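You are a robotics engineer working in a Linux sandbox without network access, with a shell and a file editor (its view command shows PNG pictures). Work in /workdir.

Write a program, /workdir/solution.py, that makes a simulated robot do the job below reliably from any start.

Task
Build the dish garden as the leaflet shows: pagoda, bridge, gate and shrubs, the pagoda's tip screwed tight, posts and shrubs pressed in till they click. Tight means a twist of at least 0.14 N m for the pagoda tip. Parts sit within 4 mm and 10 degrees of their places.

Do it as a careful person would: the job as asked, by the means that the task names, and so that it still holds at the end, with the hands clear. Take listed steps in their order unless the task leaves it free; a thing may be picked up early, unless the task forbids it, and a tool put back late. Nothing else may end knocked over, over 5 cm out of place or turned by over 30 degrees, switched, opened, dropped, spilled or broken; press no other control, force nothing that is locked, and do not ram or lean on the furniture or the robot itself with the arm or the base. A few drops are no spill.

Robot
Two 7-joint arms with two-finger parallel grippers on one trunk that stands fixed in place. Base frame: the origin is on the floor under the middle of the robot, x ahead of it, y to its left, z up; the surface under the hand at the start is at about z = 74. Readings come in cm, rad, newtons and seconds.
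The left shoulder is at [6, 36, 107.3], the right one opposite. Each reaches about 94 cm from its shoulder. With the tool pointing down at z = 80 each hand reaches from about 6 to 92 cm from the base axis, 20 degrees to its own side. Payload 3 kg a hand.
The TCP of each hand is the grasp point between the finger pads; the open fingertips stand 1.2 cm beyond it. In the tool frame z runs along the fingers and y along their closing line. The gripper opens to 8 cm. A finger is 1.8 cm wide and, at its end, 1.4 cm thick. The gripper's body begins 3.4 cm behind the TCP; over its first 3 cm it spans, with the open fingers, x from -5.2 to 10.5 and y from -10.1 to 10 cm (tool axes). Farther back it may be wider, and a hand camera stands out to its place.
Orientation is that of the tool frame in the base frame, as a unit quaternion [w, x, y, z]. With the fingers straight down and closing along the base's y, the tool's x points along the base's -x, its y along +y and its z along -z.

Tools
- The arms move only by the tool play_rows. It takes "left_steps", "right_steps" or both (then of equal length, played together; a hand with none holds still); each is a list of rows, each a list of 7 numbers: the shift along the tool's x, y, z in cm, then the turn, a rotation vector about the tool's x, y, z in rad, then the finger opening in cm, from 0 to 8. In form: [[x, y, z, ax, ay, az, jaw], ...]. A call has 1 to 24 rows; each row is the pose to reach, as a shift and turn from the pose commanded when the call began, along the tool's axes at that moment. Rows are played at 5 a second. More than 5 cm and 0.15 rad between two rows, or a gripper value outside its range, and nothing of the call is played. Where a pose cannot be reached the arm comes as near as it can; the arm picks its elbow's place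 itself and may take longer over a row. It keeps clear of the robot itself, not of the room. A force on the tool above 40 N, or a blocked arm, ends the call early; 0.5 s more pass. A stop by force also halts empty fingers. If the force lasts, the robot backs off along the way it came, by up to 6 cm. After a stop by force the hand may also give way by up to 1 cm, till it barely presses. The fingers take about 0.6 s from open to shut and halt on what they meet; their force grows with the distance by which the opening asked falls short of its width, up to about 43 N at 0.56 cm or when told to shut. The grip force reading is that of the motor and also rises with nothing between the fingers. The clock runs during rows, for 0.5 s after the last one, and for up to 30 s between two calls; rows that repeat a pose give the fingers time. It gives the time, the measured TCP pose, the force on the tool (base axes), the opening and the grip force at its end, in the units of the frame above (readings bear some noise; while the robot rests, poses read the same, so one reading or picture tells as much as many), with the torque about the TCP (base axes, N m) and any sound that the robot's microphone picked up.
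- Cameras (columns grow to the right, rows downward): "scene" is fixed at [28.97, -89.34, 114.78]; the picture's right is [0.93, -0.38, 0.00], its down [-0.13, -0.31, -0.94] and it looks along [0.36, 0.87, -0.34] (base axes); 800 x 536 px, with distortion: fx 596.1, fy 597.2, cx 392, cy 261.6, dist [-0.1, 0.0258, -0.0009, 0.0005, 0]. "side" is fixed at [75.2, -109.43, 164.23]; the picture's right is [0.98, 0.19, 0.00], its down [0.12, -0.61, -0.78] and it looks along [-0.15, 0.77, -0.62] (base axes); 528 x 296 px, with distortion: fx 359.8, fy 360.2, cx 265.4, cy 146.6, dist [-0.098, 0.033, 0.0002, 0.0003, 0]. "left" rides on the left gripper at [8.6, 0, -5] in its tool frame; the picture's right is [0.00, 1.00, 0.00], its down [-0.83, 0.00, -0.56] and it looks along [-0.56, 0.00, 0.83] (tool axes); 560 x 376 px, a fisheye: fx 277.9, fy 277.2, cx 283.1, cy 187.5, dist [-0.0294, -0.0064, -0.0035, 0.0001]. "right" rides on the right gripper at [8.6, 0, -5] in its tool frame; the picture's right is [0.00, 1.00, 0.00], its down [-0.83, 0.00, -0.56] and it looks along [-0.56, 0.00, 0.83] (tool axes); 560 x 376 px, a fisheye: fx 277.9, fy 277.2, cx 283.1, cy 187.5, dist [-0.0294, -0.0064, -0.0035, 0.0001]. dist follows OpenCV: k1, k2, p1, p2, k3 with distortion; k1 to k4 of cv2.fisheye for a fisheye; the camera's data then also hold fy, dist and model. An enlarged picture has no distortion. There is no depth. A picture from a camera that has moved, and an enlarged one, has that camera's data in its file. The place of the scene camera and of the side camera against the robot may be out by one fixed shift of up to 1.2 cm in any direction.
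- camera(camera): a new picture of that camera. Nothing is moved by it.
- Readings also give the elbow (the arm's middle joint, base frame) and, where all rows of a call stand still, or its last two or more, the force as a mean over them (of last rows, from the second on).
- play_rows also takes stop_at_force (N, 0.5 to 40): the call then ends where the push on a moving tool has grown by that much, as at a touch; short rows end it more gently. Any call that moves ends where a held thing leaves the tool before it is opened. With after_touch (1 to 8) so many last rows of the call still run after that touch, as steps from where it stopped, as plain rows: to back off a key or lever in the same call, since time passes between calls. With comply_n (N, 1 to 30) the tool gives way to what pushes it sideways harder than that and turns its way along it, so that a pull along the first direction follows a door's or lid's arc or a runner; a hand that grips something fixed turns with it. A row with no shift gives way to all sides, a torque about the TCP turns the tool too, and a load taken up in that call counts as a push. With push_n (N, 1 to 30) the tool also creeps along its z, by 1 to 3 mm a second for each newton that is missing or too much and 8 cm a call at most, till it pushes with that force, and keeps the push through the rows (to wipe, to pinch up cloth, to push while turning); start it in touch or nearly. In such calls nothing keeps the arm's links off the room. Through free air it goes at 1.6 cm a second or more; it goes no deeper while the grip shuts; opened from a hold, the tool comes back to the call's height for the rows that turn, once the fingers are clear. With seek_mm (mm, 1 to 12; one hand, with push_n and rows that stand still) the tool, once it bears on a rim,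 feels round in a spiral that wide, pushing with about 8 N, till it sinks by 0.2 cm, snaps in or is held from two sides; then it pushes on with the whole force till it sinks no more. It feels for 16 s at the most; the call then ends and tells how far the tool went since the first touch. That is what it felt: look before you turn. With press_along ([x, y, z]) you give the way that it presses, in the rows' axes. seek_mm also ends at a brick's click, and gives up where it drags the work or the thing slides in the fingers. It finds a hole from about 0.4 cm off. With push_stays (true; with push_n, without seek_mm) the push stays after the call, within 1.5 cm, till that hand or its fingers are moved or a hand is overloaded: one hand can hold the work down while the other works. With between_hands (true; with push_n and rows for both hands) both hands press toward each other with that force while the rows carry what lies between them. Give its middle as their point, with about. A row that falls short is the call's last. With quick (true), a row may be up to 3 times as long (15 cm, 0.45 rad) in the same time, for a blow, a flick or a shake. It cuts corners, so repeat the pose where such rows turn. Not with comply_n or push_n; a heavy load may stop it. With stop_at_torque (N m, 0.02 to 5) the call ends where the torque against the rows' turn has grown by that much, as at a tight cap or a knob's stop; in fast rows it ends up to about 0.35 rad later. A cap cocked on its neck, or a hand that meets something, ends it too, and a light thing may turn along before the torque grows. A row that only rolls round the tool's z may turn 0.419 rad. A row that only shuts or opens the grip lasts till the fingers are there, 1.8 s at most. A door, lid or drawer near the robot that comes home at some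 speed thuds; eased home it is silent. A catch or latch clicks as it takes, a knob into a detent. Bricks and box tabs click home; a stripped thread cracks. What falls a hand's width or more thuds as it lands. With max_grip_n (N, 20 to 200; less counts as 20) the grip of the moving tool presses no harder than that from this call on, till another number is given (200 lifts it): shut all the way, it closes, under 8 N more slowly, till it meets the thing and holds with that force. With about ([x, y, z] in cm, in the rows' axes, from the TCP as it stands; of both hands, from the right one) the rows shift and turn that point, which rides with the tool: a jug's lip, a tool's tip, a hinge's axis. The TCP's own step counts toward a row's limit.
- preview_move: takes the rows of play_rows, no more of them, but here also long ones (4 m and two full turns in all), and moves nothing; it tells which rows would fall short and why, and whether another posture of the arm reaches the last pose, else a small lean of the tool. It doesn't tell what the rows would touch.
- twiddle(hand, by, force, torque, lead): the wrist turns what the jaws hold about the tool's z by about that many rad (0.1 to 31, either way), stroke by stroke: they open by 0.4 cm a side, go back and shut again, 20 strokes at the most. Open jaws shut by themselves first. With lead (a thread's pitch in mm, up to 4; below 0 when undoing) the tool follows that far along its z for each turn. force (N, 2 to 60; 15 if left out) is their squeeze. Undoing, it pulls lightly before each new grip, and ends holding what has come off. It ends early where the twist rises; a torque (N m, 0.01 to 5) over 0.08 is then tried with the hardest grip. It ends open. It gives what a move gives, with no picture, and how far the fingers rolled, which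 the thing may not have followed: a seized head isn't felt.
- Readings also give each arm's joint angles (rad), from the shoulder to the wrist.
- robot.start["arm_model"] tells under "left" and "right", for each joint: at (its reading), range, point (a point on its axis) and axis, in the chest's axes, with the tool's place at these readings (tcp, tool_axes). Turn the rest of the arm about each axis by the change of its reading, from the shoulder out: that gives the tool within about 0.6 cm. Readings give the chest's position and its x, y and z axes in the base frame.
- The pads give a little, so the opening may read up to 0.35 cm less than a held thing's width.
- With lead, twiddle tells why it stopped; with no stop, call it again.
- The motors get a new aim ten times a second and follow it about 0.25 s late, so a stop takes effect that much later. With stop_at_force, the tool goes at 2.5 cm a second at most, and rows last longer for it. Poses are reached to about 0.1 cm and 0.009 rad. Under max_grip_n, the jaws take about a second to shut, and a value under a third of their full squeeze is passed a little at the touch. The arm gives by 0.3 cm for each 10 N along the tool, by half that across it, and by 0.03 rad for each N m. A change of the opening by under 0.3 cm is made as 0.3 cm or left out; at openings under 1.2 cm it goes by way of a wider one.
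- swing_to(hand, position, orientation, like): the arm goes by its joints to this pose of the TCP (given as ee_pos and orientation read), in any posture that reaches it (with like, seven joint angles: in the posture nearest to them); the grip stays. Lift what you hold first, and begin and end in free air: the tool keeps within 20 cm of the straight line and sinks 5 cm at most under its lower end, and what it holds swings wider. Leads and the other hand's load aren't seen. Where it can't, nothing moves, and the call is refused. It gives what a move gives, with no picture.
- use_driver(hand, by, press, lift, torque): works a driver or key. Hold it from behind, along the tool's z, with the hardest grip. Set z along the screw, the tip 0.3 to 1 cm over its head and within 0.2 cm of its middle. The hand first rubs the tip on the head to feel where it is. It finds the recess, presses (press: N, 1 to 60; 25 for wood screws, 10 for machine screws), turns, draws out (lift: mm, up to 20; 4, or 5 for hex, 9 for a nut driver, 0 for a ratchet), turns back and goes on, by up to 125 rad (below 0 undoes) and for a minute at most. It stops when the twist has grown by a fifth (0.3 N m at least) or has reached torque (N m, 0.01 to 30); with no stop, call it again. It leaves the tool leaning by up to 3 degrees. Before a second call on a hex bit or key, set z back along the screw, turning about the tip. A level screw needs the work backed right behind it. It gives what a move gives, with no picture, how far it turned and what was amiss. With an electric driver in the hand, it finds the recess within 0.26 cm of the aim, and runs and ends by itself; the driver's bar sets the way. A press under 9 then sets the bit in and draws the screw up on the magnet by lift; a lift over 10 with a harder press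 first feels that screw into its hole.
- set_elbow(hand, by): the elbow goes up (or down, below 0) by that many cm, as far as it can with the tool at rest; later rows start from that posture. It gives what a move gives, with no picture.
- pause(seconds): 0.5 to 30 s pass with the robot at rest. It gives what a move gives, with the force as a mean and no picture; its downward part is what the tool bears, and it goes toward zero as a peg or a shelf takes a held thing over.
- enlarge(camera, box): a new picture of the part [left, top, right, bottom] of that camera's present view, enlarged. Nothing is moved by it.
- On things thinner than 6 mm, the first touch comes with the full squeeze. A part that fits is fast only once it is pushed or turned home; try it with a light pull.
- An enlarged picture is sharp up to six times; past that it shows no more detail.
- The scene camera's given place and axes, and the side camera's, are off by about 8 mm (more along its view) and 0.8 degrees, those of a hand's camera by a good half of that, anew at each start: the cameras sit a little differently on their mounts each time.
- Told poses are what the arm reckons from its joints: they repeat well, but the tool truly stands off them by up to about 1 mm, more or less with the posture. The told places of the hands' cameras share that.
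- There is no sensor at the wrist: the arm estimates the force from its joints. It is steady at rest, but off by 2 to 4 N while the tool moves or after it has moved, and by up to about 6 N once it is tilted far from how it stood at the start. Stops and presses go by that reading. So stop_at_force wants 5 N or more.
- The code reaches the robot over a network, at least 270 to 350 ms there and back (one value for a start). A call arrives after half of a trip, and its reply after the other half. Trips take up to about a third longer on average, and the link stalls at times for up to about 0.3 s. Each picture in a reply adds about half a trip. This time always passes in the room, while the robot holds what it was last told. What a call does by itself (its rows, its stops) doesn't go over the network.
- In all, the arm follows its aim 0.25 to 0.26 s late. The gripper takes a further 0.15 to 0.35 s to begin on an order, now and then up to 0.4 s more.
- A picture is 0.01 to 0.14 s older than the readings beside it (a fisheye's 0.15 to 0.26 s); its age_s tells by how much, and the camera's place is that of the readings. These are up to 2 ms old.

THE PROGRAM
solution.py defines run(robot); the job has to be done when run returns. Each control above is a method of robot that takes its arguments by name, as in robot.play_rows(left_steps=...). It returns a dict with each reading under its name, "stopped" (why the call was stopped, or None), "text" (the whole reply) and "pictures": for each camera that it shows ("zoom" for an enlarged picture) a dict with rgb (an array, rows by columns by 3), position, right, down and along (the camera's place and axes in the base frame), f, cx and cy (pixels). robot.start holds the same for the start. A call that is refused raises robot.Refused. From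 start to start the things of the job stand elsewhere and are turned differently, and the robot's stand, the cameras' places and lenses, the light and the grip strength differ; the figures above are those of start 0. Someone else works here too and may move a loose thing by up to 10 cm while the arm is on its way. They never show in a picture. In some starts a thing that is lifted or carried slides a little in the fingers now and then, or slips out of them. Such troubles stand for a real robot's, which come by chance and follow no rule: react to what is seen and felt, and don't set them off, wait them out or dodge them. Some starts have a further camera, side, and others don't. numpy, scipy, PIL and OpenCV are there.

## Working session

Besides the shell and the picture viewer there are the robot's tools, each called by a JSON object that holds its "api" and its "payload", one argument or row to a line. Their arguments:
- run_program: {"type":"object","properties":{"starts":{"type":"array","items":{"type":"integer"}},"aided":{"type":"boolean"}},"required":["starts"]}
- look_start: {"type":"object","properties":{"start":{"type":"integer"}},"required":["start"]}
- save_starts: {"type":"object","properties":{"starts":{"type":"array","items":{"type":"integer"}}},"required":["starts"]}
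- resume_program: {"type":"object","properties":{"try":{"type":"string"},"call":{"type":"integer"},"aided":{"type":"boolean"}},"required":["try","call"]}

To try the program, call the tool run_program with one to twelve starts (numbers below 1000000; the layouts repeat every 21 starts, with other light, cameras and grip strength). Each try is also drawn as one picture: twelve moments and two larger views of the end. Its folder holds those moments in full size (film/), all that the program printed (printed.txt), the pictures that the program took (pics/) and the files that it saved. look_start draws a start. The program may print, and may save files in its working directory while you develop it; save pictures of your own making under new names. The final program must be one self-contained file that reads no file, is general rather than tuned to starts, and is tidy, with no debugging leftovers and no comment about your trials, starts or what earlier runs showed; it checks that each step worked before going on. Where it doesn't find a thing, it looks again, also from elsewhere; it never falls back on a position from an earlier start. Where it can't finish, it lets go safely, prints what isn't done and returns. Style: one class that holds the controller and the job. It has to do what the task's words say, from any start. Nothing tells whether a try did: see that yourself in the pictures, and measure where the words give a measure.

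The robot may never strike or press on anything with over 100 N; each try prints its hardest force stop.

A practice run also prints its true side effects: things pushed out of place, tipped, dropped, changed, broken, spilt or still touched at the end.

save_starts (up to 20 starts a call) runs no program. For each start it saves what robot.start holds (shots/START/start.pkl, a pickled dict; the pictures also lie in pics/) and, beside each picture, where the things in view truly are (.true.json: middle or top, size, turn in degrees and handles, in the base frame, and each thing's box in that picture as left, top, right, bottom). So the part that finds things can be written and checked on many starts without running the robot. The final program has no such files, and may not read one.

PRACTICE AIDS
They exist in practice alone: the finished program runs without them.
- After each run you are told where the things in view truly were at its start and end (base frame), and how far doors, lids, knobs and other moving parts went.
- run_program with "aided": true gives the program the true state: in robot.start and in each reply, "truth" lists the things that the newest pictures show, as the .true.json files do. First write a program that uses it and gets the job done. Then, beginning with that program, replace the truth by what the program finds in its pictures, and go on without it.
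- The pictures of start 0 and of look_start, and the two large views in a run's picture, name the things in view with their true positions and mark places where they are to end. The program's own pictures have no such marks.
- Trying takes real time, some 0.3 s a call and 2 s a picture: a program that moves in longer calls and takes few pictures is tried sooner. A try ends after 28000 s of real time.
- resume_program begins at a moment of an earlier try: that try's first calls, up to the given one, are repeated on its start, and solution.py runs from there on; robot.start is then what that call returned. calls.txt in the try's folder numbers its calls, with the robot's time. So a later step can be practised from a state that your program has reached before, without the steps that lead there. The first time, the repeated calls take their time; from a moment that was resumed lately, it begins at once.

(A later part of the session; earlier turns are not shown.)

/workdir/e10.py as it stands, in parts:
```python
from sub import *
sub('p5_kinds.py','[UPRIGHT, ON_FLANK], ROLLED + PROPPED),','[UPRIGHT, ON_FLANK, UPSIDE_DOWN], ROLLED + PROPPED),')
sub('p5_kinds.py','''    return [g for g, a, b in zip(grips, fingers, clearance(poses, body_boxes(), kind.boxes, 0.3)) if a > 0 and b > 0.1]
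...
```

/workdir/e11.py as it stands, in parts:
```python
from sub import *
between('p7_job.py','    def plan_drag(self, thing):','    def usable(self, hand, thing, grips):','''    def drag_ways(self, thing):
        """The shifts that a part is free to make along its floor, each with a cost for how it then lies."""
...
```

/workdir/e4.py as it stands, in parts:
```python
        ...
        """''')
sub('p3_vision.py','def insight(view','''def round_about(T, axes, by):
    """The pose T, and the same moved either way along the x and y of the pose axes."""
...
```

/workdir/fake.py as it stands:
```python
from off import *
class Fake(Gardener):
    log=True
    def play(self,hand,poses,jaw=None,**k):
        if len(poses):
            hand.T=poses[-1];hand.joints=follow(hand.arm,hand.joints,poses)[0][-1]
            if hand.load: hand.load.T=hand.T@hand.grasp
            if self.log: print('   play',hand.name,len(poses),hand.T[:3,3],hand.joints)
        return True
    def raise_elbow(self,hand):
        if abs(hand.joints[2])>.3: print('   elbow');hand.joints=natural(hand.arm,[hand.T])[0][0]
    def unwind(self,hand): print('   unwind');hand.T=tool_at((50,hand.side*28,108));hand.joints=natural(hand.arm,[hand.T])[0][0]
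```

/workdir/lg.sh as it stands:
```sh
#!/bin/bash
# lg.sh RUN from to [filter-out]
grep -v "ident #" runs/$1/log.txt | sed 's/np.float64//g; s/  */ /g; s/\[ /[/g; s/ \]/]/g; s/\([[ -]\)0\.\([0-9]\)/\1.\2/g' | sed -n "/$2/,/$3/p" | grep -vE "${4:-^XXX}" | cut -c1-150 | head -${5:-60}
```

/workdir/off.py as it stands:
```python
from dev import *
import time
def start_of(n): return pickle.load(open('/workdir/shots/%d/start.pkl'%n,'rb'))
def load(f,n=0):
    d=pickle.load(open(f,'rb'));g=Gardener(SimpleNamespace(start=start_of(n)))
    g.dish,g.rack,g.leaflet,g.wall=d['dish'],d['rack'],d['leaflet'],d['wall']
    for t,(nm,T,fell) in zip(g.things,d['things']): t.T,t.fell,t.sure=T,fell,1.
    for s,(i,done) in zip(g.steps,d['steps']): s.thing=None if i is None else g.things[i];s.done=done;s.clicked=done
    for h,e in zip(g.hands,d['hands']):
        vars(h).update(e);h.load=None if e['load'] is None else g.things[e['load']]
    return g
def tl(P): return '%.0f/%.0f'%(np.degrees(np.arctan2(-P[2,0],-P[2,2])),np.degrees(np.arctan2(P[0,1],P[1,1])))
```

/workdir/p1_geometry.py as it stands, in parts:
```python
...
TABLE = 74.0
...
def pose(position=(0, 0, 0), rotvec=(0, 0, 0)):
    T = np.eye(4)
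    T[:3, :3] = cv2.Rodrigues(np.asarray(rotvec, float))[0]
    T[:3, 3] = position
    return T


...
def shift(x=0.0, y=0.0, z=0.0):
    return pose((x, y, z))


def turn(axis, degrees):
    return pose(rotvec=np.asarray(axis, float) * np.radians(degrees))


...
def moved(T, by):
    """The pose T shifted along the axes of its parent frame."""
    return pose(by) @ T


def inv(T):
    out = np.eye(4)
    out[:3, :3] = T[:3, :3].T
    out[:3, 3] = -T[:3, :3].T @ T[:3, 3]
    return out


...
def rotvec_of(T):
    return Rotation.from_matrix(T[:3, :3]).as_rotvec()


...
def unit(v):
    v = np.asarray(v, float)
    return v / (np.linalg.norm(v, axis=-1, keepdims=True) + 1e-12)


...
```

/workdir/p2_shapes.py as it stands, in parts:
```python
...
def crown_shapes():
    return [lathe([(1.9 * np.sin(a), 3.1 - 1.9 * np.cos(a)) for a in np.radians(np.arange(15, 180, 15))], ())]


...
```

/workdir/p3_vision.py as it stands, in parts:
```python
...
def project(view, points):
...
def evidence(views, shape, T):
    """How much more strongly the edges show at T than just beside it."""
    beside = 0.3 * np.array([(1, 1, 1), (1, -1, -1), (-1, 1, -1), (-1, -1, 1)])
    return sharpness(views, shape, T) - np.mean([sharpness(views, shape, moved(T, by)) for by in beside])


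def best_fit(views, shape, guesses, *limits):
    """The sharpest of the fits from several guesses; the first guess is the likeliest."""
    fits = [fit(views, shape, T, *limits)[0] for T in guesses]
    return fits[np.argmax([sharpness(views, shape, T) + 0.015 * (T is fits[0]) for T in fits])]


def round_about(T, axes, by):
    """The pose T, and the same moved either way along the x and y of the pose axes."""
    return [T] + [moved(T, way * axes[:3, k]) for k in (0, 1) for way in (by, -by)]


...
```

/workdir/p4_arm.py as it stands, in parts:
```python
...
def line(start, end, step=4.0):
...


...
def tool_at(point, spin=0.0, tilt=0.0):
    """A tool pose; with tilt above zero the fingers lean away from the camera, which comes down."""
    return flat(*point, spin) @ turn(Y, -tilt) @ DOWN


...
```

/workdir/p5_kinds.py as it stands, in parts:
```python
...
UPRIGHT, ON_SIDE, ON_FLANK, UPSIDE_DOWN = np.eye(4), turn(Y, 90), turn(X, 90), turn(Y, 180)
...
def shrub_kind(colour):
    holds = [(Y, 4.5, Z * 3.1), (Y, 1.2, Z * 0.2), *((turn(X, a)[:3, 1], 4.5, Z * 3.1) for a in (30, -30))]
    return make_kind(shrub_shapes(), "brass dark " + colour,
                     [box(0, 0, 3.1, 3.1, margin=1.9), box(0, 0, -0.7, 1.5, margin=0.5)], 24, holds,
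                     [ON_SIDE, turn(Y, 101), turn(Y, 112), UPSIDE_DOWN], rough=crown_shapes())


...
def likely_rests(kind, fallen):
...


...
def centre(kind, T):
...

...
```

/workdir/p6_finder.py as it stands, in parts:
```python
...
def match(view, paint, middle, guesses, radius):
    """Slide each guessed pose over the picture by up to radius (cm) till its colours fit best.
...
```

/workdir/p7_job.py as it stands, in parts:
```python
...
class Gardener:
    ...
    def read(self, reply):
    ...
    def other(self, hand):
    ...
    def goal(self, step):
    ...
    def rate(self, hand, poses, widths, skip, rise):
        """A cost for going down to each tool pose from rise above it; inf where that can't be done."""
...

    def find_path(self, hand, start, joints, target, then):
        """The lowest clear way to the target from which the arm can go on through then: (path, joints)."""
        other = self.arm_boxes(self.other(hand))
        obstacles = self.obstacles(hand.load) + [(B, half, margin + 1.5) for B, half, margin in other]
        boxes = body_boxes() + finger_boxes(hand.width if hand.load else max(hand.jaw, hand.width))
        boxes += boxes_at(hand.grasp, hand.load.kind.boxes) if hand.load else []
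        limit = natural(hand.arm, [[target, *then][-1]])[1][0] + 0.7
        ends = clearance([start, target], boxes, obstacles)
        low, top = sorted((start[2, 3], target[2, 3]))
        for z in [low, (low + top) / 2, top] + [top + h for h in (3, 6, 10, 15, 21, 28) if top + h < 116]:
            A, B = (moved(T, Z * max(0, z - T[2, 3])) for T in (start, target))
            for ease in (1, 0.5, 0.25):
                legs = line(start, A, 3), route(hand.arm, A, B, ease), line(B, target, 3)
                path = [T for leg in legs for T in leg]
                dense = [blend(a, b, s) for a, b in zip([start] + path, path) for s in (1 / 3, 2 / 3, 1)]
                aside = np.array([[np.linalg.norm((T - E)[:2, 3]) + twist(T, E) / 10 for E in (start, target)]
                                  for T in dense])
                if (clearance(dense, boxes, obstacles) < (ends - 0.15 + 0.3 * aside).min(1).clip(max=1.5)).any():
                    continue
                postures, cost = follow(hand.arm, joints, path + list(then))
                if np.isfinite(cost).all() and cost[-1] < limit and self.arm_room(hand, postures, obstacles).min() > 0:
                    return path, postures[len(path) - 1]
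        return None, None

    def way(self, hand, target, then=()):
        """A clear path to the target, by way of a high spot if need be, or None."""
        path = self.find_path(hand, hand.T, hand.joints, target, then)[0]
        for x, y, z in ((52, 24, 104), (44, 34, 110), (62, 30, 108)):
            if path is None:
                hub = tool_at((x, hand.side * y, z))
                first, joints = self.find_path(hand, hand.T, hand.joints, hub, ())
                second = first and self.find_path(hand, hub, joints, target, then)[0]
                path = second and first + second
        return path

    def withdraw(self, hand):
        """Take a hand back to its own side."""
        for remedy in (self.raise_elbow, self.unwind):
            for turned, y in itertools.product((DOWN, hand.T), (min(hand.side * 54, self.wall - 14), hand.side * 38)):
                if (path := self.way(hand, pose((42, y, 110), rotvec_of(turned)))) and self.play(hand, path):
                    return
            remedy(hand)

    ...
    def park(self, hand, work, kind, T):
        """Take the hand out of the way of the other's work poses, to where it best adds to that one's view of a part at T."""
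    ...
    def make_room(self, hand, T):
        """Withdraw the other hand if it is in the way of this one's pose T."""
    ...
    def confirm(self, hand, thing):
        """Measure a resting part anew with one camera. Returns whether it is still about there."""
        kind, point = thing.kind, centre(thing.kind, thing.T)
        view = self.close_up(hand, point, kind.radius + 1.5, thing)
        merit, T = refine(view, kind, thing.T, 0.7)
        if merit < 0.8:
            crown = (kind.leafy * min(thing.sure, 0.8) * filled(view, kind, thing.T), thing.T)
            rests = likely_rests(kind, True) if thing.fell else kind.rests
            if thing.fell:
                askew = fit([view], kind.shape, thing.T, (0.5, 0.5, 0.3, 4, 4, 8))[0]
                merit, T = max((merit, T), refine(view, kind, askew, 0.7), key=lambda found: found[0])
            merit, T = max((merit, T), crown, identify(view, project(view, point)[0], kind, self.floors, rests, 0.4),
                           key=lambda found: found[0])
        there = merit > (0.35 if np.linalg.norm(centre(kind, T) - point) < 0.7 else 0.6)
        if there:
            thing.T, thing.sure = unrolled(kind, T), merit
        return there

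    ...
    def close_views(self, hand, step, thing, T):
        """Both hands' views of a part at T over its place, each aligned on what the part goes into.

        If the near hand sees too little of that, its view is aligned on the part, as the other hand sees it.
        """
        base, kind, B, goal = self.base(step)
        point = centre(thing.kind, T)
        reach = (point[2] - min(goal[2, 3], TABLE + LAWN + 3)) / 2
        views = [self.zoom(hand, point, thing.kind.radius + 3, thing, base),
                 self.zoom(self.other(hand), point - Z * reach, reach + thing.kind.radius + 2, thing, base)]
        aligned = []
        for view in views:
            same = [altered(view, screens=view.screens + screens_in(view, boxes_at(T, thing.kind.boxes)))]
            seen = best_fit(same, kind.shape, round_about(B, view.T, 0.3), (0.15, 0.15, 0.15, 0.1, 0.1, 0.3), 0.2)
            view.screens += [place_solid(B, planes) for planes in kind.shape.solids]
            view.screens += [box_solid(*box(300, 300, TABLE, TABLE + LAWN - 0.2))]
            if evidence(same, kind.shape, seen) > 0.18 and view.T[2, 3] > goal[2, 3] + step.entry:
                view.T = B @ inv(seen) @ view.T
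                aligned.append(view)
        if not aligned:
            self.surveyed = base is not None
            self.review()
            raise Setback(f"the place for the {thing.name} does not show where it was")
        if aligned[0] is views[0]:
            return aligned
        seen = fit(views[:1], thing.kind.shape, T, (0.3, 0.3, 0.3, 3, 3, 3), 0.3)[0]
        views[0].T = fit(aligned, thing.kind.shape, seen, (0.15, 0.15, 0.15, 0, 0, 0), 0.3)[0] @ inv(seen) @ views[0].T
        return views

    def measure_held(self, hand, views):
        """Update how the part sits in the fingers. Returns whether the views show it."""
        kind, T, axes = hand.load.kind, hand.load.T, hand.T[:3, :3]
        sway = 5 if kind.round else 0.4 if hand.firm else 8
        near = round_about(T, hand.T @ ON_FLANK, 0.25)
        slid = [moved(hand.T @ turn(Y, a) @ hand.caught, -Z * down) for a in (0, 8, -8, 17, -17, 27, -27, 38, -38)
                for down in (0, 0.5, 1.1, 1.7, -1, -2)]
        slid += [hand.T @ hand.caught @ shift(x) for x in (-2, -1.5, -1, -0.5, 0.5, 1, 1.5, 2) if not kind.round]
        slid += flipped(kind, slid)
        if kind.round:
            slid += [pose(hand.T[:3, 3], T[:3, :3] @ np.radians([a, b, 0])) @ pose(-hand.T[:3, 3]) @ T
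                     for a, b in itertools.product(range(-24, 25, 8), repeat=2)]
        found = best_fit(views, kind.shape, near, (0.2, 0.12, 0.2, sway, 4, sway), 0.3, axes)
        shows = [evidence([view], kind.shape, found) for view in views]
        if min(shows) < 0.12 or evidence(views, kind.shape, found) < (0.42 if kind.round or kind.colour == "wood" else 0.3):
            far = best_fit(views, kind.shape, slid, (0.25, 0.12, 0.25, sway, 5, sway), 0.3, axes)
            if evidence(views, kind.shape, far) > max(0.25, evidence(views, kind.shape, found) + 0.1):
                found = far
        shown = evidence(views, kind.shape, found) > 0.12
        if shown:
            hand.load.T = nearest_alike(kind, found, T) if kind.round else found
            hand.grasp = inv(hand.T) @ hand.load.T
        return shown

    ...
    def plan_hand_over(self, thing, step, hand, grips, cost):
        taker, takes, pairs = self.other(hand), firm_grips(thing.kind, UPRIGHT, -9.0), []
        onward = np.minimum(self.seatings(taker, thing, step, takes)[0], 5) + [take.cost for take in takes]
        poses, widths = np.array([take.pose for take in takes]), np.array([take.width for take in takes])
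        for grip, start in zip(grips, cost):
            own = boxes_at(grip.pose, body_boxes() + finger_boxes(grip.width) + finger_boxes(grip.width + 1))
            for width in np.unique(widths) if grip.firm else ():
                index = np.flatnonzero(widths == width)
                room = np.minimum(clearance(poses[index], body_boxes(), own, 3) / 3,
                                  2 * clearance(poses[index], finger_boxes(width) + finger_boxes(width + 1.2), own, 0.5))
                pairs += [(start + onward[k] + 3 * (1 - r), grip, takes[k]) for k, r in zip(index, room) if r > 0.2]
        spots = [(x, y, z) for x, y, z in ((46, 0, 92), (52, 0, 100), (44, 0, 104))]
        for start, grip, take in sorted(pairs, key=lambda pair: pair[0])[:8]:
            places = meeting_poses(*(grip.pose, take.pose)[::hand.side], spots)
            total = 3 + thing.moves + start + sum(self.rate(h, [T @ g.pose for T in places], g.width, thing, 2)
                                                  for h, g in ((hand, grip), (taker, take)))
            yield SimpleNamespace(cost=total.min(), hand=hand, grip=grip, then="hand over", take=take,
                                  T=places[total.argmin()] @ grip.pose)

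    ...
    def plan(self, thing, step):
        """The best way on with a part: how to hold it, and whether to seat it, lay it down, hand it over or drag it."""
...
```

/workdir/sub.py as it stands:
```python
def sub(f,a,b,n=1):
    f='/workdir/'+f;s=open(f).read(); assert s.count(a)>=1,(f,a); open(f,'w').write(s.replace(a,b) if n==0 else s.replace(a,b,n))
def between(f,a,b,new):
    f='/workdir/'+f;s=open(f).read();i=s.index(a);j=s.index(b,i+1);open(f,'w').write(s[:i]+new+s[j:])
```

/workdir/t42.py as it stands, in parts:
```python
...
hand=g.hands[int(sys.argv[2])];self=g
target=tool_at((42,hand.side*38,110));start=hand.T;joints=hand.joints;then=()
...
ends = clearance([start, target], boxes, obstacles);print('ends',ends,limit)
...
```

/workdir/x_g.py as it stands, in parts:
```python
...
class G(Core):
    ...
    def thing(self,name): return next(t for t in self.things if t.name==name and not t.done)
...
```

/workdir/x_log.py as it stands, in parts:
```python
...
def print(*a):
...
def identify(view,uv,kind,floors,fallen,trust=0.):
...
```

```bash
cd /workdir && cat > t56.py <<'E'
import glob,re,numpy as np
rows=[]
for f in sorted(glob.glob('runs/0[2345]*/log.txt')):
    L=open(f).read().split('\n')
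    for i,l in enumerate(L):
        if 'slipped out' in l and 'LOSE' in L[i-1]:
            m=re.match(r'\s+LOSE #(\d+) ([a-z ]+) \[(.*)\]',L[i-1]);p=np.array(m[3].split(),float);nm=m[2]
            inj=any('DROP' in x for x in L[max(0,i-5):i])
            q=None
            for x in L[i+1:i+60]:
                mm=re.match(r'\s+ident #\d+ %s (\S+) \[(.*)\]'%nm,x)
                if mm and float(mm[1])>.7: q=np.array(mm[2].split(),float);break
                if x.startswith('=='): break
            rows.append((p[2],inj,nm,f.split('/')[1],np.nan if q is None else np.linalg.norm((q-p)[:2])))
for inj in (False,True):
    R=sorted(r for r in rows if r[1]==inj);print('injected' if inj else 'natural',len(R))
    for lo,hi in ((70,81),(81,86),(86,92),(92,110)):
        d=[r[4] for r in R if lo<=r[0]<hi];print(lo,hi,len(d),np.sort(d).round(0))
print([(round(r[0]),r[2]) for r in sorted(rows) if not r[1] and r[0]>86])
E
python3 t56.py
```

```text
natural 58
70 81 22 [0. 0. 0. 0. 0. 0. 0. 0. 0. 0. 1. 1. 1. 2. 3. 3. 4. 4. 5. 5. 6. 6.]
81 86 11 [ 1.  1.  2.  5.  6.  9. 10. 10. 16. nan nan]
86 92 11 [ 5.  6. 11. 17. 18. 23. 24. 31. nan nan nan]
92 110 14 [ 0.  1.  3.  4. 11. 11. 13. 15. 25. 25. 36. nan nan nan]
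injected 96
70 81 15 [0. 0. 0. 0. 0. 0. 0. 0. 0. 1. 1. 1. 2. 3. 5.]
81 86 21 [ 0.  0.  0.  0.  0.  0.  0.  0.  0.  0.  0.  0.  0.  0.  0.  1.  1.  4.
 11. nan nan]
86 92 37 [ 0.  0.  0.  0.  0.  1.  1.  1.  2.  2.  2.  4.  4.  4.  4.  4.  5.  5.
  7.  7. 17. 21. 22. 23. 23. nan nan nan nan nan nan nan nan nan nan nan
 nan]
92 110 23 [ 0.  0.  0.  0.  1.  2.  2.  3.  4.  4.  5.  6.  7.  7. 11. 12. 19. 23.
 23. 40. nan nan nan]
[(86, 'red shrub'), (86, 'green shrub'), (86, 'green shrub'), (86, 'railing'), (86, 'railing'), (86, 'red shrub'), (87, 'green shrub'), (87, 'post'), (89, 'green shrub'), (89, 'green shrub'), (89, 'tip'), (93, 'large roof'), (93, 'large roof'), (96, 'tip'), (96, 'medium roof'), (96, 'small roof'), (96, 'small roof'), (96, 'small roof'), (96, 'large storey'), (96, 'medium roof'), (98, 'red shrub'), (100, 'tip'), (101, 'plinth'), (101, 'railing'), (104, 'green shrub')]
```

```bash
cd /workdir && python3 - <<'E'
from sub import *
sub('p7_job.py','''    def find_path(self, hand, start, joints, target, then):
        """The lowest clear way to the target from which the arm can go on through then: (path, joints)."""''','''    def find_path(self, hand, start, joints, target, then=(), room=-np.inf):
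        """The lowest clear way to the target, which needs room round it and from which the arm can go on through then.

        Returns the path and the joints at its end.
        """''')
sub('p7_job.py','''        low, top = sorted((start[2, 3], target[2, 3]))
        for z in [low, (low + top) / 2, top] + [top + h for h in (3, 6, 10, 15, 21, 28) if top + h < 116]:
''','''        low, top = sorted((start[2, 3], target[2, 3]))
        levels = [low, (low + top) / 2, top] + [top + h for h in (3, 6, 10, 15, 21, 28) if top + h < 116]
        for z in levels if ends[1] > room and np.isfinite(limit) else ():
''')
between('p7_job.py','    def way(self, hand, target, then=()):','    def withdraw(','''    def paths_via(self, hand, waypoints, target, then):
        for waypoint in waypoints:
            first, joints = self.find_path(hand, hand.T, hand.joints, waypoint, room=1.5)
            if first and (second := self.find_path(hand, waypoint, joints, target, then)[0]):
                yield first + second

    def way(self, hand, target, then=()):
        """A clear path to the target, or None. A part is kept low as long as can be: from high up it would bounce far."""
        path = self.find_path(hand, hand.T, hand.joints, target, then)[0]
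        if hand.load and (path is None or max(T[2, 3] for T in path) > 87):
            back = unit((hand.T - target)[:2, 3])
            spots = [target[:2, 3] + back * by for by in (7, 13)] + [(x, hand.side * 22) for x in (60, 50)]
            low = self.paths_via(hand, [pose((*spot, z), rotvec_of(target)) for spot in spots for z in (83, 87)], target, then)
            path = min([*itertools.islice(low, 2)] + [path] * bool(path), default=None,
                       key=lambda poses: sum((T[2, 3] - TABLE) ** 2 for T in poses))
        high = [tool_at((x, hand.side * y, z)) for x, y, z in ((52, 24, 104), (44, 34, 110), (62, 30, 108))]
        return path or next(self.paths_via(hand, high, target, then), None)

''')
sub('p7_job.py','''        spots = [(x, y, z) for x, y, z in ((46, 0, 92), (52, 0, 100), (44, 0, 104))]
''','''        spots = ((50, 0, 88), (46, 0, 92), (52, 0, 100), (44, 0, 104))
''')
sub('p7_job.py','''            total = 3 + thing.moves + start + sum(self.rate(h, [T @ g.pose for T in places], g.width, thing, 2)
                                                  for h, g in ((hand, grip), (taker, take)))
''','''            total = (2.8 + thing.moves + start + 0.03 * (np.array(places)[:, 2, 3] - 88)
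                     + sum(self.rate(h, [T @ g.pose for T in places], g.width, thing, 2)
                           for h, g in ((hand, grip), (taker, take))))
''')
E
grep -n "^def unit" -A3 p1_geometry.py
cat > t57.py <<'E'
from fake import *
for run in sys.argv[1:]:
  for f in sorted(glob.glob('runs/%s/s*_adv.pk'%run)):
    g=load(f);g.__class__=Fake;g.log=False
    hs=[h for h in g.hands if h.load]
    if not hs: continue
    h=hs[0];step=next(s for s in g.steps if not s.done)
    if step.name!=h.load.name: continue
    g.things[0].moves=0
    p=g.plan(h.load,step)
    if p.then=='seat':
        above=moved(p.T,Z*(step.entry+1.5));then=line(above,p.T)
        g.park(g.other(h),[p.T,above],h.load.kind,moved(g.goal(step),Z*(step.entry+1.5)))
    elif p.then=='rest': above=moved(p.T,Z*4);then=line(above,p.T);g.make_room(h,p.T)
    else: above=p.T;then=line(p.T,p.T@shift(z=-7));g.make_room(h,p.T)
    t=time.time();D=g.find_path(h,h.T,h.joints,above,then)[0];t1=time.time();P=g.way(h,above,then);t2=time.time()
    s=lambda P:None if P is None else '%2d rows, %2d high, max %3.0f'%(len(P),sum(T[2,3]>87 for T in P),max(T[2,3] for T in P))
    print(f[-11:-7],'%-12s %-9s'%(step.name,p.then),s(D),'|',s(P),'%.1f %.1f'%(t1-t,t2-t1),above[:3,3].round(0))
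E
python3 t57.py 051_start158 051_start152
```

```text
74:def unit(v):
75-    v = np.asarray(v, float)
76-    return v / (np.linalg.norm(v, axis=-1, keepdims=True) + 1e-12)
77-
0076 plinth       seat      30 rows, 29 high, max  99 | 33 rows,  7 high, max  96 0.3 0.7 [71.  7. 96.]
0100 large roof   rest      31 rows,  0 high, max  80 | 31 rows,  0 high, max  80 0.1 0.1 [ 62. -36.  80.]
0114 large roof   seat      26 rows, 24 high, max  97 | 28 rows,  6 high, max  94 0.3 0.6 [71.  7. 94.]
0148 large storey seat      42 rows, 40 high, max  97 | 44 rows,  6 high, max  94 0.4 0.9 [71.  7. 94.]
0172 medium roof  seat      17 rows, 15 high, max  97 | 19 rows,  6 high, max  94 0.2 0.6 [71.  7. 94.]
0194 small storey seat      36 rows, 34 high, max  97 | 41 rows,  8 high, max  94 0.3 0.8 [71.  7. 94.]
0214 small roof   seat      19 rows, 17 high, max  97 | 21 rows,  6 high, max  94 0.2 0.5 [71.  7. 94.]
0242 tip          seat      36 rows, 34 high, max  97 | 37 rows,  6 high, max  94 0.5 1.1 [71.  6. 94.]
0275 deck         seat      25 rows,  0 high, max  84 | 25 rows,  0 high, max  84 0.3 0.3 [80. -4. 81.]
0299 railing      seat      18 rows, 15 high, max  94 | 18 rows,  8 high, max  93 0.2 0.9 [78. -1. 84.]
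0325 railing      rest      26 rows, 22 high, max  93 | 26 rows, 19 high, max  90 0.4 1.0 [41.  0. 81.]
0341 railing      seat      None | 32 rows,  9 high, max  87 0.8 1.1 [82. -3. 84.]
0075 plinth       seat      28 rows, 27 high, max  99 | 32 rows,  9 high, max  99 0.3 0.8 [ 76. -18.  96.]
0096 large roof   seat      18 rows, 16 high, max  94 | 24 rows, 10 high, max  97 0.2 0.5 [ 76. -18.  94.]
0125 large storey seat      45 rows, 43 high, max  97 | 55 rows, 49 high, max  97 0.4 1.8 [ 76. -18.  94.]
0139 large storey seat      36 rows, 34 high, max  97 | 38 rows,  7 high, max  97 0.5 1.1 [ 76. -18.  94.]
0162 medium roof  seat      45 rows, 43 high, max  97 | 51 rows, 10 high, max  97 0.5 1.1 [ 76. -18.  94.]
0185 small storey seat      31 rows, 29 high, max  94 | 38 rows, 10 high, max  97 0.2 0.7 [ 76. -18.  94.]
0205 small roof   seat      17 rows, 15 high, max  97 | 22 rows,  9 high, max  94 0.2 0.4 [ 76. -18.  94.]
0227 tip          seat      54 rows, 52 high, max  97 | 70 rows, 10 high, max  97 0.6 1.3 [ 76. -19.  94.]
0262 deck         seat      10 rows,  6 high, max  87 | 10 rows,  0 high, max  83 0.1 0.2 [68. -9. 81.]
0282 railing      seat      13 rows, 11 high, max  87 | 14 rows,  0 high, max  87 0.1 0.4 [70. -7. 84.]
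0303 railing      seat      10 rows,  8 high, max  87 | 13 rows,  5 high, max  87 0.1 0.3 [66. -9. 84.]
0320 red shrub    rest      21 rows, 16 high, max  90 | 21 rows,  0 high, max  87 0.3 0.6 [48. -1. 80.]
0333 red shrub    seat      25 rows, 20 high, max  89 | 35 rows,  0 high, max  86 0.4 0.7 [78. -8. 83.]
0347 red shrub    rest      27 rows,  0 high, max  80 | 27 rows,  0 high, max  80 0.1 0.1 [39.  2. 80.]
0362 red shrub    seat      None | 35 rows,  0 high, max  86 0.9 1.2 [78. -8. 83.]
0376 red shrub    rest      21 rows, 16 high, max  90 | 21 rows,  0 high, max  87 0.3 0.6 [46.  1. 80.]
0387 red shrub    seat      12 rows, 10 high, max 101 | 12 rows, 10 high, max 101 0.1 0.5 [77. -8. 83.]
0411 green shrub  rest      26 rows,  0 high, max  86 | 26 rows,  0 high, max  86 0.3 0.3 [48. -1. 80.]
0439 green shrub  hand over 46 rows, 11 high, max  88 | 46 rows, 11 high, max  88 0.1 0.4 [50. -1. 88.]
0453 green shrub  seat      34 rows, 29 high, max  89 | 36 rows,  0 high, max  87 0.5 0.9 [77.  0. 83.]
0477 green shrub  rest      23 rows,  0 high, max  83 | 23 rows,  0 high, max  83 0.3 0.3 [39. -2. 80.]
0491 green shrub  seat      None | 24 rows,  0 high, max  86 0.7 1.0 [ 67. -21.  83.]
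0516 post         seat      None | 16 rows, 11 high, max  93 0.4 0.7 [71. -0. 85.]
0541 post         seat      16 rows, 14 high, max  88 | 19 rows,  0 high, max  87 0.2 0.3 [65. -0. 85.]
0578 lintel       seat      11 rows,  9 high, max  88 | 11 rows,  4 high, max  88 0.1 0.2 [68. -0. 88.]
```

```bash
cd /workdir && python3 - <<'E'
from sub import *
sub('p7_job.py','''        for z in levels if ends[1] > room and np.isfinite(limit) else ():
''','''        for z in levels if ends[1] > room else ():
''')
sub('p7_job.py','''((50, 0, 88), (46, 0, 92), (52, 0, 100), (44, 0, 104))''','''((46, 0, 92), (53, 0, 94), (52, 0, 100), (44, 0, 104))''')
sub('p7_job.py','''(2.8 + thing.moves + start + 0.03 * (np.array(places)[:, 2, 3] - 88)''','''(2.9 + thing.moves + start + 0.03 * (np.array(places)[:, 2, 3] - 92)''')
E
./lg.sh 051_start155 "green shrub slipped" "post plan" "zzz" 80
```

```text
Trying again: the green shrub slipped out of the fingers.
 withdraw left 1
 withdraw right 1
 withdraw left 1
 withdraw right 1
 find_parts #383 [('green shrub', np.float32(0.41))]
== #383 t1015 green shrub plan 8.92 left w4.0 -34/-176 rest -21/-30 [51.65 29.75 76.05] ROUGH 31.6s
== #383 t1015 green shrub plan 8.76 left w4.0 -20/24 rest -5/-6 [47.94 24.58 76.89] ROUGH 54.8s
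 confirm #385 green shrub .19 d [.27 .19 0.] .6
 confirm #385 green shrub .18 d [-.02 .04 0.] .6
 reident green shrub .32 [53.14 -7.4 76.12] tilt 101
 LOSE #385 green shrub [52.19 -6.29 76.34]
Trying again: the green shrub is no longer where it was.
 withdraw left 1
 withdraw right 1
 withdraw left 1
 withdraw right 1
 find_parts #401 [('green shrub', np.float32(0.4))]
== #401 t1105 green shrub plan 8.94 left w4.0 -34/-178 rest -21/-32 [51.75 29.83 75.99] ROUGH 9.9s
== #401 t1105 green shrub plan 8.79 right w4.0 -16/16 rest 6/135 [52.45 -.93 75.9] ROUGH 49.4s
 confirm #403 green shrub .23 d [.2 -.05 0.] .2
 confirm #403 green shrub .22 d [.05 -.01 0.] .5
 reident green shrub .33 [53.89 -7.42 76.12] tilt 101
 LOSE #403 green shrub [52.27 -6.2 76.34]
Trying again: the green shrub is no longer where it was.
 withdraw left 1
 withdraw right 1
 withdraw left 1
 withdraw right 1
 find_parts #419 [('green shrub', np.float32(0.4))]
== #419 t1192 green shrub plan 8.89 left w4.0 -33/-177 rest -33/-30 [51.62 29.74 75.73] ROUGH 20.3s
== #419 t1192 green shrub plan 8.82 right w4.0 -2/-9 rest 19/22 [47.9 23.46 75.92] ROUGH 25.6s
 confirm #421 green shrub .34 d [.36 .26 -0.] .2
 confirm #421 green shrub .32 d [.35 .18 -0.] 4.2
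 reident green shrub .36 [53.94 -7.4 75.89] tilt 90
 LOSE #421 green shrub [52.36 -6.39 76.34]
Trying again: the green shrub is no longer where it was.
 withdraw left 1
 withdraw right 1
 withdraw left 1
 withdraw right 1
 find_parts #437 [('green shrub', np.float32(0.4))]
== #437 t1276 green shrub plan 8.89 left w4.0 -33/-178 rest -20/-31 [51.67 29.79 75.99] ROUGH 11.4s
== #437 t1276 green shrub plan 8.77 right w4.0 10/-164 rest -11/-45 [52.4 -.96 75.96] ROUGH 27.2s
 confirm #440 green shrub .64 d [-.68 .42 0.] 16.5
 confirm #440 green shrub .46 d [-.78 .55 0.] 12.4
 reident green shrub .64 [51.52 -5.74 76.34] tilt 112
 held #445 True r .47 w 4.1 d(tool) [.41 -.15 -1.2] [-6.3 -21.88 1.52]
 plan 4.44 right w4.1 8/-150 rest -32/-48 [52.37 -1.07 76.91] ROUGH 1.2s
 confirm #452 green shrub .98 d [.4 .07 -0.] 3.3
== #452 t1356 green shrub plan 8.82 left w4.0 -33/-177 rest -20/-31 [51.74 29.8 76.08] ROUGH 7.4s
== #452 t1356 green shrub plan 1.33 left w4.5 -53/123 seat 37/73 .3s
 #453 r [52.37 -1.03 80.89] F [.8 1.7 -.7] w 6.08 | | 
 UNWIND right [52.37 -1.03 80.89] [.95 .79 -.24 1.6 -.19 1.31 .09]
 LAG #454 right [52.35 -1.05 84.42] 19.58 .4 [.96 .73 -.24 1.61 -.2 1.36 .08]
 #455 r [50.01 -28.03 108.03] F [1.3 1.4 -1.5] w .0 | | 
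 withdraw right 3
 confirm #458 green shrub .96 d [-.19 -.08 -0.] .1
 held #463 True l .86 w 4.0 d(tool) [0. -.15 .02] [.54 .12 -.41]
 plan .20 left w4.0 -53/123 seat 37/74 .0s
 withdraw right 1
 reg l .43 [-.13 .09 -.09] | r .39 [0. -.01 .04] ang 124
 held #470 True l .61 r .58 w 4.0 d(tool) [.09 .17 -.07] [-1.3 .39 .99]
 lower left .20 [-.02 .02] calls 2 F [2.7 3.9 1.2]
 #478 l [77.39 16.48 80.36] F [5.9 2.2 -1.3] w 4.0 | | snap
 press True calls 2 [.02 -.09 -.18]
 reg l .27 [-.11 .11 -.08] | r .31 [0. -.02 .03] ang 107
 check #482 True ev .57 fill .81 .88 [.02 -0. -.02] .2
== #482 t1457 green shrub plan 9.25 left w4.0 -32/-180 rest -18/-33 [51.65 29.79 76.01] ROUGH 8.1s
 confirm #486 green shrub .98 d [-.09 -.14 -0.] .6
 TRUTH #489 green shrub [94.9 40.8 75.9] -153.0 90
 TRUTH #490 green shrub [94.9 40.8 79.9] -153.0 90
 held #491 True l .65 w 4.28 d(tool) [-.01 .05 -.05] [-.14 -.12 .75]
 plan 3.40 left w4.3 -32/179 rest -18/-34 [51.61 29.75 76.] ROUGH 3.0s
 TRUTH #492 green shrub [70.8 36.7 89.4] -30.0 79
 TRUTH #493 green shrub [49.9 30. 79.7] 60.0 90
 TRUTH #494 green shrub [50. 30.1 76.6] 59.0 90
 TRUTH #496 green shrub [50.2 30.4 75.9] 64.0 90
 confirm #498 green shrub .99 d [.02 .48 0.] 3.9
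== #498 t1516 green shrub plan 1.40 left w4.5 -53/26 seat 37/-32 .4s
```

```bash
cd /workdir && ./lg.sh 051_start154 "railing plan" "red shrub plan" "zzz" 70; ./lg.sh 051_start149 "green shrub is no longer" "post plan" "TRUTH" 24
```

```text
== #276 t764 railing plan .15 left w0.5 0/-90 seat -0/92 .2s
== #276 t764 railing plan .56 left w0.5 15/90 seat 15/92 .2s
 confirm #280 railing 1.00 d [.03 .02 0.] .2
 TRUTH #284 bridge railing [74.4 27. 82.] -90.0 0
 held #285 True l .66 w .5 d(tool) [.34 .12 -.18] [-.03 1.22 .14]
 plan .00 left w0.5 -0/-90 seat 1/92 .0s
 TRUTH #287 bridge railing [72.3 7.5 86.] 110.0 1
 TRUTH #288 bridge railing [71.2 5.4 83.] 88.0 1
 reg l .42 [.01 -.18 .08] | r .40 [-.03 .04 -.03] ang 91
 held #290 True l .47 r .41 w .5 d(tool) [-.08 .21 .29] [0. -.18 -.09]
 lower left 1.28 [.01 -0.] calls 2 F [.1 .1 -.5]
 reg l .50 [.01 -.16 .07] | r .40 [-.03 .05 -.03] ang 89
 held #299 True l .22 r .41 w .5 d(tool) [0. .04 .01] [-.01 -.09 -.02]
 lower left 1.23 [-.03 .01] calls 2 F [.3 -.9 .5]
 reg l .48 [.04 -.18 .08] | r .40 [-.03 .05 -.03] ang 89
 held #308 True l .27 r .39 w .5 d(tool) [.01 -.01 -.01] [-.05 -.34 -.08]
 lower left 1.25 [-.06 -.01] calls 2 F [.1 -.9 .9]
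 reg l .46 [0. -.16 .06] | r .40 [-.03 .05 -.02] ang 89
 held #317 True l .26 r .39 w .5 d(tool) [-.02 .01 -0.] [-.01 .14 -.04]
 lower left 1.23 [.02 .02] calls 2 F [.7 -.6 .4]
 reg l .48 [-0. -.18 .09] | r .41 [-.03 .04 -.03] ang 89
 held #325 True l .25 r .39 w .5 d(tool) [.02 -.01 .02] [-.02 -.02 -.03]
 lower left 1.24 [-0. -.05] calls 2 F [.3 -.5 -.5]
 reg l .49 [.01 -.18 .08] | r .41 [-.03 .04 -.03] ang 89
 held #334 True l .20 r .37 w .5 d(tool) [-.02 .02 -0.] [.02 -.03 .02]
 lower left 1.23 [-0. -0.] calls 2 F [-.1 -1. .8]
 seek left 1.16 [-.1 -.03]
Trying again: the railing does not go in.
 plan 1.07 left w0.5 0/92 seat 1/-88 .0s
 TRUTH #343 bridge railing [72.6 6. 93.4] -128.0 2
 TRUTH #344 bridge railing [71.7 5.7 83.4] -92.0 2
 reg l .46 [-.01 .03 .04] | r .39 [-.03 .03 -.03] ang 60
 held #346 True l .33 r .30 w .5 d(tool) [-.01 .21 -.4] [.03 -1.68 .12]
 reg l .41 [.04 .17 .07] | r .34 [-.03 .03 -.03] ang 61
 held #352 True l .66 r .32 w .5 d(tool) [-.23 -.43 .1] [.09 -2.44 .07]
 reg l .49 [-.02 -.23 -.08] | r .35 [-.03 .04 -.02] ang 58
 held #358 True l .67 r .26 w .5 d(tool) [-.03 -.04 .02] [-.17 .27 .18]
 lower left .13 [-.03 -.01] calls 2 F [1.4 -1.1 .5]
 TRUTH #365 bridge railing [71.4 5.6 80.2] -92.0 0
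 reg l .50 [-.01 .02 .02] | r .35 [-.03 .02 -.04] ang 56
 check #368 True ev .43 fill 1.00 1.00 [-.1 0. .02] 1.8
== #368 t965 railing plan .57 left w0.5 15/90 seat 15/92 1.3s
 confirm #371 railing .99 d [-.01 .08 0.] .1
 TRUTH #374 bridge railing [74.3 38. 78.] -90.0 1
 TRUTH #375 bridge railing [74.3 38. 82.] -90.0 1
 held #376 True l .64 w .5 d(tool) [.31 -.08 -.14] [-.06 1.14 -.07]
 plan .04 left w0.5 15/90 seat 16/92 .1s
 TRUTH #377 bridge railing [67.9 5.3 83.2] -92.0 2
 reg l .32 [-0. .03 -.03] | r .36 [-.03 .02 -.04] ang 98
 held #379 True l .62 r .30 w .5 d(tool) [-.37 0. .07] [.01 -.94 -.01]
 lower left .07 [-.04 .02] calls 2 F [.3 .4 -.2]
 TRUTH #385 bridge railing [68. 5.6 80.2] -92.0 0
 reg l .35 [-.03 .03 -.02] | r .32 [-.09 .22 -.01] ang 87
 check #388 True ev .34 fill 1.00 1.00 [-.01 -.21 -.01] 1.1
== #388 t1009 red shrub plan 5.92 left w4.5 -15/178 rest -25/120 [42.07 6.62 75.9] 2.5s
Trying again: the green shrub is no longer where it was.
 find_parts #398 [('green shrub', np.float32(0.45))]
== #398 t1104 green shrub plan 7.91 left w4.0 -6/-88 rest -13/152 [39.13 2.96 76.38] ROUGH 33.1s
 confirm #400 green shrub .48 d [-.39 -.43 -0.] .6
 reident green shrub .43 [68.46 21.24 75.89] tilt 90
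 held #406 True l .38 w 4.04 d(tool) [.32 -.12 .08] [.92 -2.07 1.81]
 plan 3.45 left w4.0 -6/-88 rest -15/150 [38.96 2.71 76.34] ROUGH 2.9s
 confirm #413 green shrub .09 d [1.13 .16 -0.] 1.6
 reident green shrub .06 [40.53 3.43 76.34] tilt 112
 LOSE #413 green shrub [38.01 2.95 75.89]
Trying again: the green shrub may not lie as it was put down.
 find_parts #416 []
== #416 t1181 green shrub plan 5.15 left w4.5 -42/45 rest 32/120 [46.38 -4.07 75.9] 10.8s
 confirm #418 green shrub .99 d [-.01 -.11 0.] .4
 held #423 True l .32 w 3.87 d(tool) [.02 -.16 -0.] [-.51 .52 -.46]
 plan 4.89 left w3.9 -42/45 rest 32/121 [46.49 -4.13 75.95] 1.5s
 confirm #429 green shrub .42 d [.21 .02 0.] 20.4
 confirm #429 green shrub .43 d [.36 -.04 0.] 12.3
 reident green shrub .98 [47.89 -2.66 75.89] tilt 90
== #429 t1226 green shrub plan 1.56 left w4.5 -53/121 seat 37/-15 .5s
 confirm #432 green shrub .97 d [-.08 -.16 -0.] .1
 held #437 True l .82 w 4.0 d(tool) [.01 -.02 .02] [-.16 .38 .12]
 plan .45 left w4.0 -53/122 seat 37/-15 .0s
 reg l .50 [-.16 -.06 -.04] | r .40 [.01 .03 -.03] ang 99
```

```bash
cd /workdir && python3 zk.py 051_start154 4 400 7 290 299 051_start155@383 051_start155@385 051_start155@421 051_start155@440 2>&1 | tail -3; ls runs/051_start155 | grep k03[78]
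```

```text
k0371_id.pk
k0375_id.pk
k0379_id.pk
k0383_id.pk
k0385_conf.pk
k0389_id.pk
```

View /workdir/v/a.png

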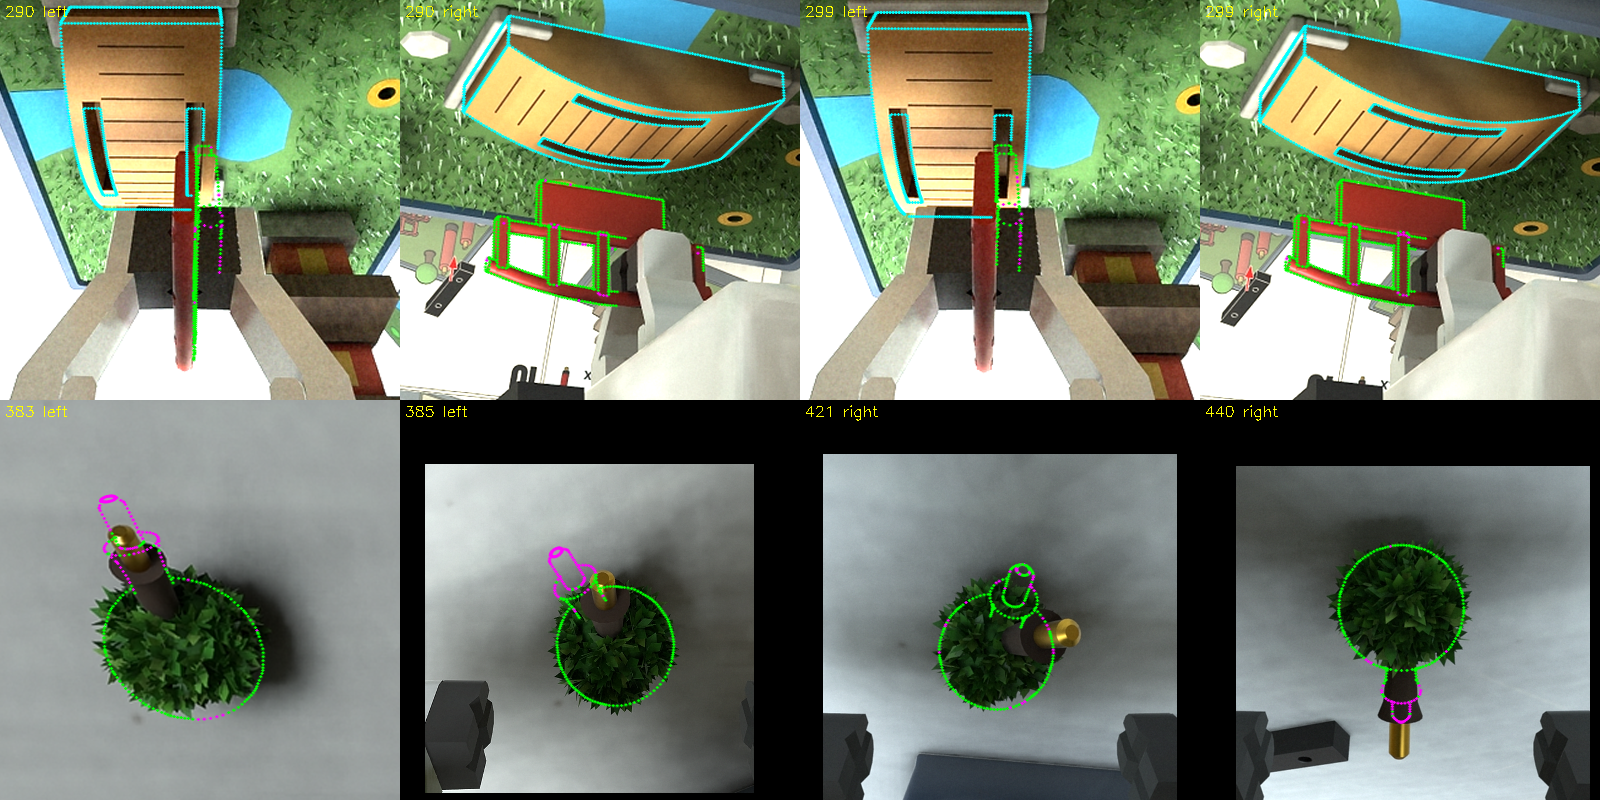

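```bash
cd /workdir && python3 - <<'E'
from sub import *
sub('p3_vision.py','''def round_about(T, axes, by):
    """The pose T, and the same moved either way along the x and y of the pose axes."""
    return [T] + [moved(T, way * axes[:3, k]) for k in (0, 1) for way in (by, -by)]''','''def round_about(T, directions, by):
    """The pose T, and the same moved either way along each direction."""
    return [T] + [moved(T, way * direction) for direction in directions for way in (by, -by)]''')
sub('p7_job.py','round_about(B, view.T, 0.3)','round_about(B, view.T[:3, :2].T, 0.3)')
sub('p7_job.py','round_about(T, hand.T @ ON_FLANK, 0.25)','round_about(T, axes.T, 0.25)')
sub('p5_kinds.py','''[ON_SIDE, turn(Y, 101), turn(Y, 112), UPSIDE_DOWN], rough=crown_shapes())''','''[ON_SIDE, turn(Y, 101), turn(Y, 112), UPSIDE_DOWN], [turn(Y, 130), turn(Y, 150)], crown_shapes())''')
sub('p7_job.py','kind.leafy * min(thing.sure, 0.8) * filled','kind.leafy * np.clip(thing.sure, 0.5, 0.8) * filled')
E
grep -n round_about p*.py x_log.py; cat > t58.py <<'E'
from fake import *
run='051_start154'
for n in (285,290,299,308,346,352):
    k=lk(kf(run,n));axes=k.tool[:3,:3]
    T=best_fit(k.views,k.K.shape,round_about(k.T0,axes.T,.25),(0.2, 0.12, 0.2, .4, 4, .4), 0.3, axes)
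    print(n,['%.2f'%evidence([v],k.K.shape,T) for v in k.views],(inv(k.tool)@T)[:3,3],'was',['%.2f'%evidence([v],k.K.shape,k.T) for v in k.views],(inv(k.tool)@k.T)[:3,3],(inv(k.tool)@k.T0)[:3,3])
run='051_start155'
g=load('runs/%s/s0452_adv.pk'%run)
for n in (371,375,379,383,385,403,421,440):
    k=lk(kf(run,n));v=k.views[0];uv=project(v,centre(k.K,k.T))[0];t=time.time()
    m,T=identify(v,uv,k.K,g.floors,likely_rests(k.K,True));print(n,'%.2f'%m,centre(k.K,T),T[:3,2],'%.1fs'%(time.time()-t))
print([(h.T[:3,3],tl(h.T),h.joints) for h in g.hands])
E
python3 t58.py; python3 t42.py runs/051_start155/s0452_adv.pk 1 | cut -c1-130 | head -24; ./tx.sh 051_start155 454 454 right | cut -c1-400
```

```text
p3_vision.py:150:def round_about(T, directions, by):
p7_job.py:513:            seen = best_fit(same, kind.shape, round_about(B, view.T[:3, :2].T, 0.3), (0.15, 0.15, 0.15, 0.1, 0.1, 0.3), 0.2)
p7_job.py:533:        near = round_about(T, axes.T, 0.25)
285 ['0.66'] [-1.434  0.135  3.004] was ['0.66'] [-1.434  0.135  3.004] [-1.771  0.015  3.182]
290 ['0.47', '0.41'] [-1.512  0.341  3.29 ] was ['0.47', '0.41'] [-1.512  0.341  3.29 ] [-1.434  0.135  3.004]
299 ['0.22', '0.41'] [-1.507  0.384  3.296] was ['0.22', '0.41'] [-1.507  0.384  3.296] [-1.512  0.341  3.29 ]
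308 ['0.27', '0.39'] [-1.498  0.377  3.281] was ['0.27', '0.39'] [-1.498  0.377  3.281] [-1.507  0.384  3.296]
346 ['0.65', '0.25'] [-1.621  0.162  3.225] was ['0.33', '0.30'] [-1.53   0.608  2.903] [-1.521  0.401  3.301]
352 ['0.68', '0.31'] [-1.698  0.21   2.965] was ['0.66', '0.32'] [-1.761  0.18   3.007] [-1.53   0.608  2.903]
371 0.77 [52.397 -5.834 76.73 ] [ 0.697 -0.241 -0.675] 2.5s
375 0.83 [52.247 -6.082 76.727] [ 0.705 -0.222 -0.674] 2.0s
379 0.77 [52.544 -6.052 76.721] [ 0.708 -0.225 -0.669] 2.3s
383 0.74 [52.38  -6.189 76.721] [ 0.707 -0.226 -0.67 ] 2.6s
385 0.75 [52.474 -5.948 76.727] [ 0.699 -0.241 -0.673] 2.3s
403 0.75 [52.596 -5.939 76.733] [ 0.697 -0.236 -0.677] 2.2s
421 0.73 [52.646 -5.873 76.742] [ 0.675 -0.278 -0.683] 2.7s
440 0.60 [51.578 -5.785 76.785] [ 0.654 -0.236 -0.719] 3.4s
[(array([ 55.99,  18.  , 108.11]), '-10/-0', array([0.222, 0.042, 0.106, 1.962, 0.058, 1.306, 0.307])), (array([52.35, -1.04, 80.9 ]), '-32/-48', array([ 1.077,  0.82 , -0.389,  1.606, -0.079,  1.297,  0.019]))]
ends [0.248 3.   ] 0.7000000029460689
39 [52.701 -0.983 75.9  ] [0. 0. 0.] 1.921774772209409 [2.69, 3.0, 3.0, 3.0, 3.0, 3.0]
53 [ 56.038  17.281 108.384] [0.65  0.625 1.125] 0.24795807374148726 [-0.61, -1.44, -2.21, -3.56, -3.67, -2.34]
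55 [ 56.038  18.721 108.378] [0.65  0.625 1.125] 1.003106251158317 [0.22, -0.52, -1.2, -2.24, -2.23, -1.17]
81 1 clear -2.39 at 9 cost 0.24214717472763492 0.23951165039014555 room 3.0 0
81 0.5 clear -2.14 at 8 cost 0.13661761496247918 0.13661761496247918 room 3.0 0
81 0.25 clear -1.80 at 9 cost 0.09786442151296279 0.09786442151296279 room 3.0 0
95 1 clear -8.26 at 14 cost 0.24077300032254306 0.24077300032254306 room -1.8584136590130376 3
95 0.5 clear -8.26 at 14 cost 0.1594717147739717 0.1594717147739717 room -1.8584136590130376 3
95 0.25 clear -8.26 at 14 cost 0.12703152668439932 0.12703152668439932 room -1.8584136590130376 3
110 1 clear -8.26 at 14 cost 0.25300147347784263 0.25300147347784263 room -7.353203785896449 9
110 0.5 clear -8.26 at 14 cost 0.18221501765800385 0.18221501765800385 room -7.353203785896449 9
110 0.25 clear -8.26 at 14 cost 0.15262193281292255 0.15262193281292255 room -7.353203785896449 9
113 1 clear -8.30 at 14 cost 0.2683716756665082 0.2683716756665082 room -8.871871135835441 10
113 0.5 clear -8.30 at 14 cost 0.19602237099387523 0.19602237099387523 room -8.871871135835441 10
113 0.25 clear -8.30 at 14 cost 0.16488671246496833 0.16488671246496833 room -8.871871135835441 10

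#454  {} [52.35, -1.05, 84.42] [1.3, 0.8, -0.1] 4.1
```

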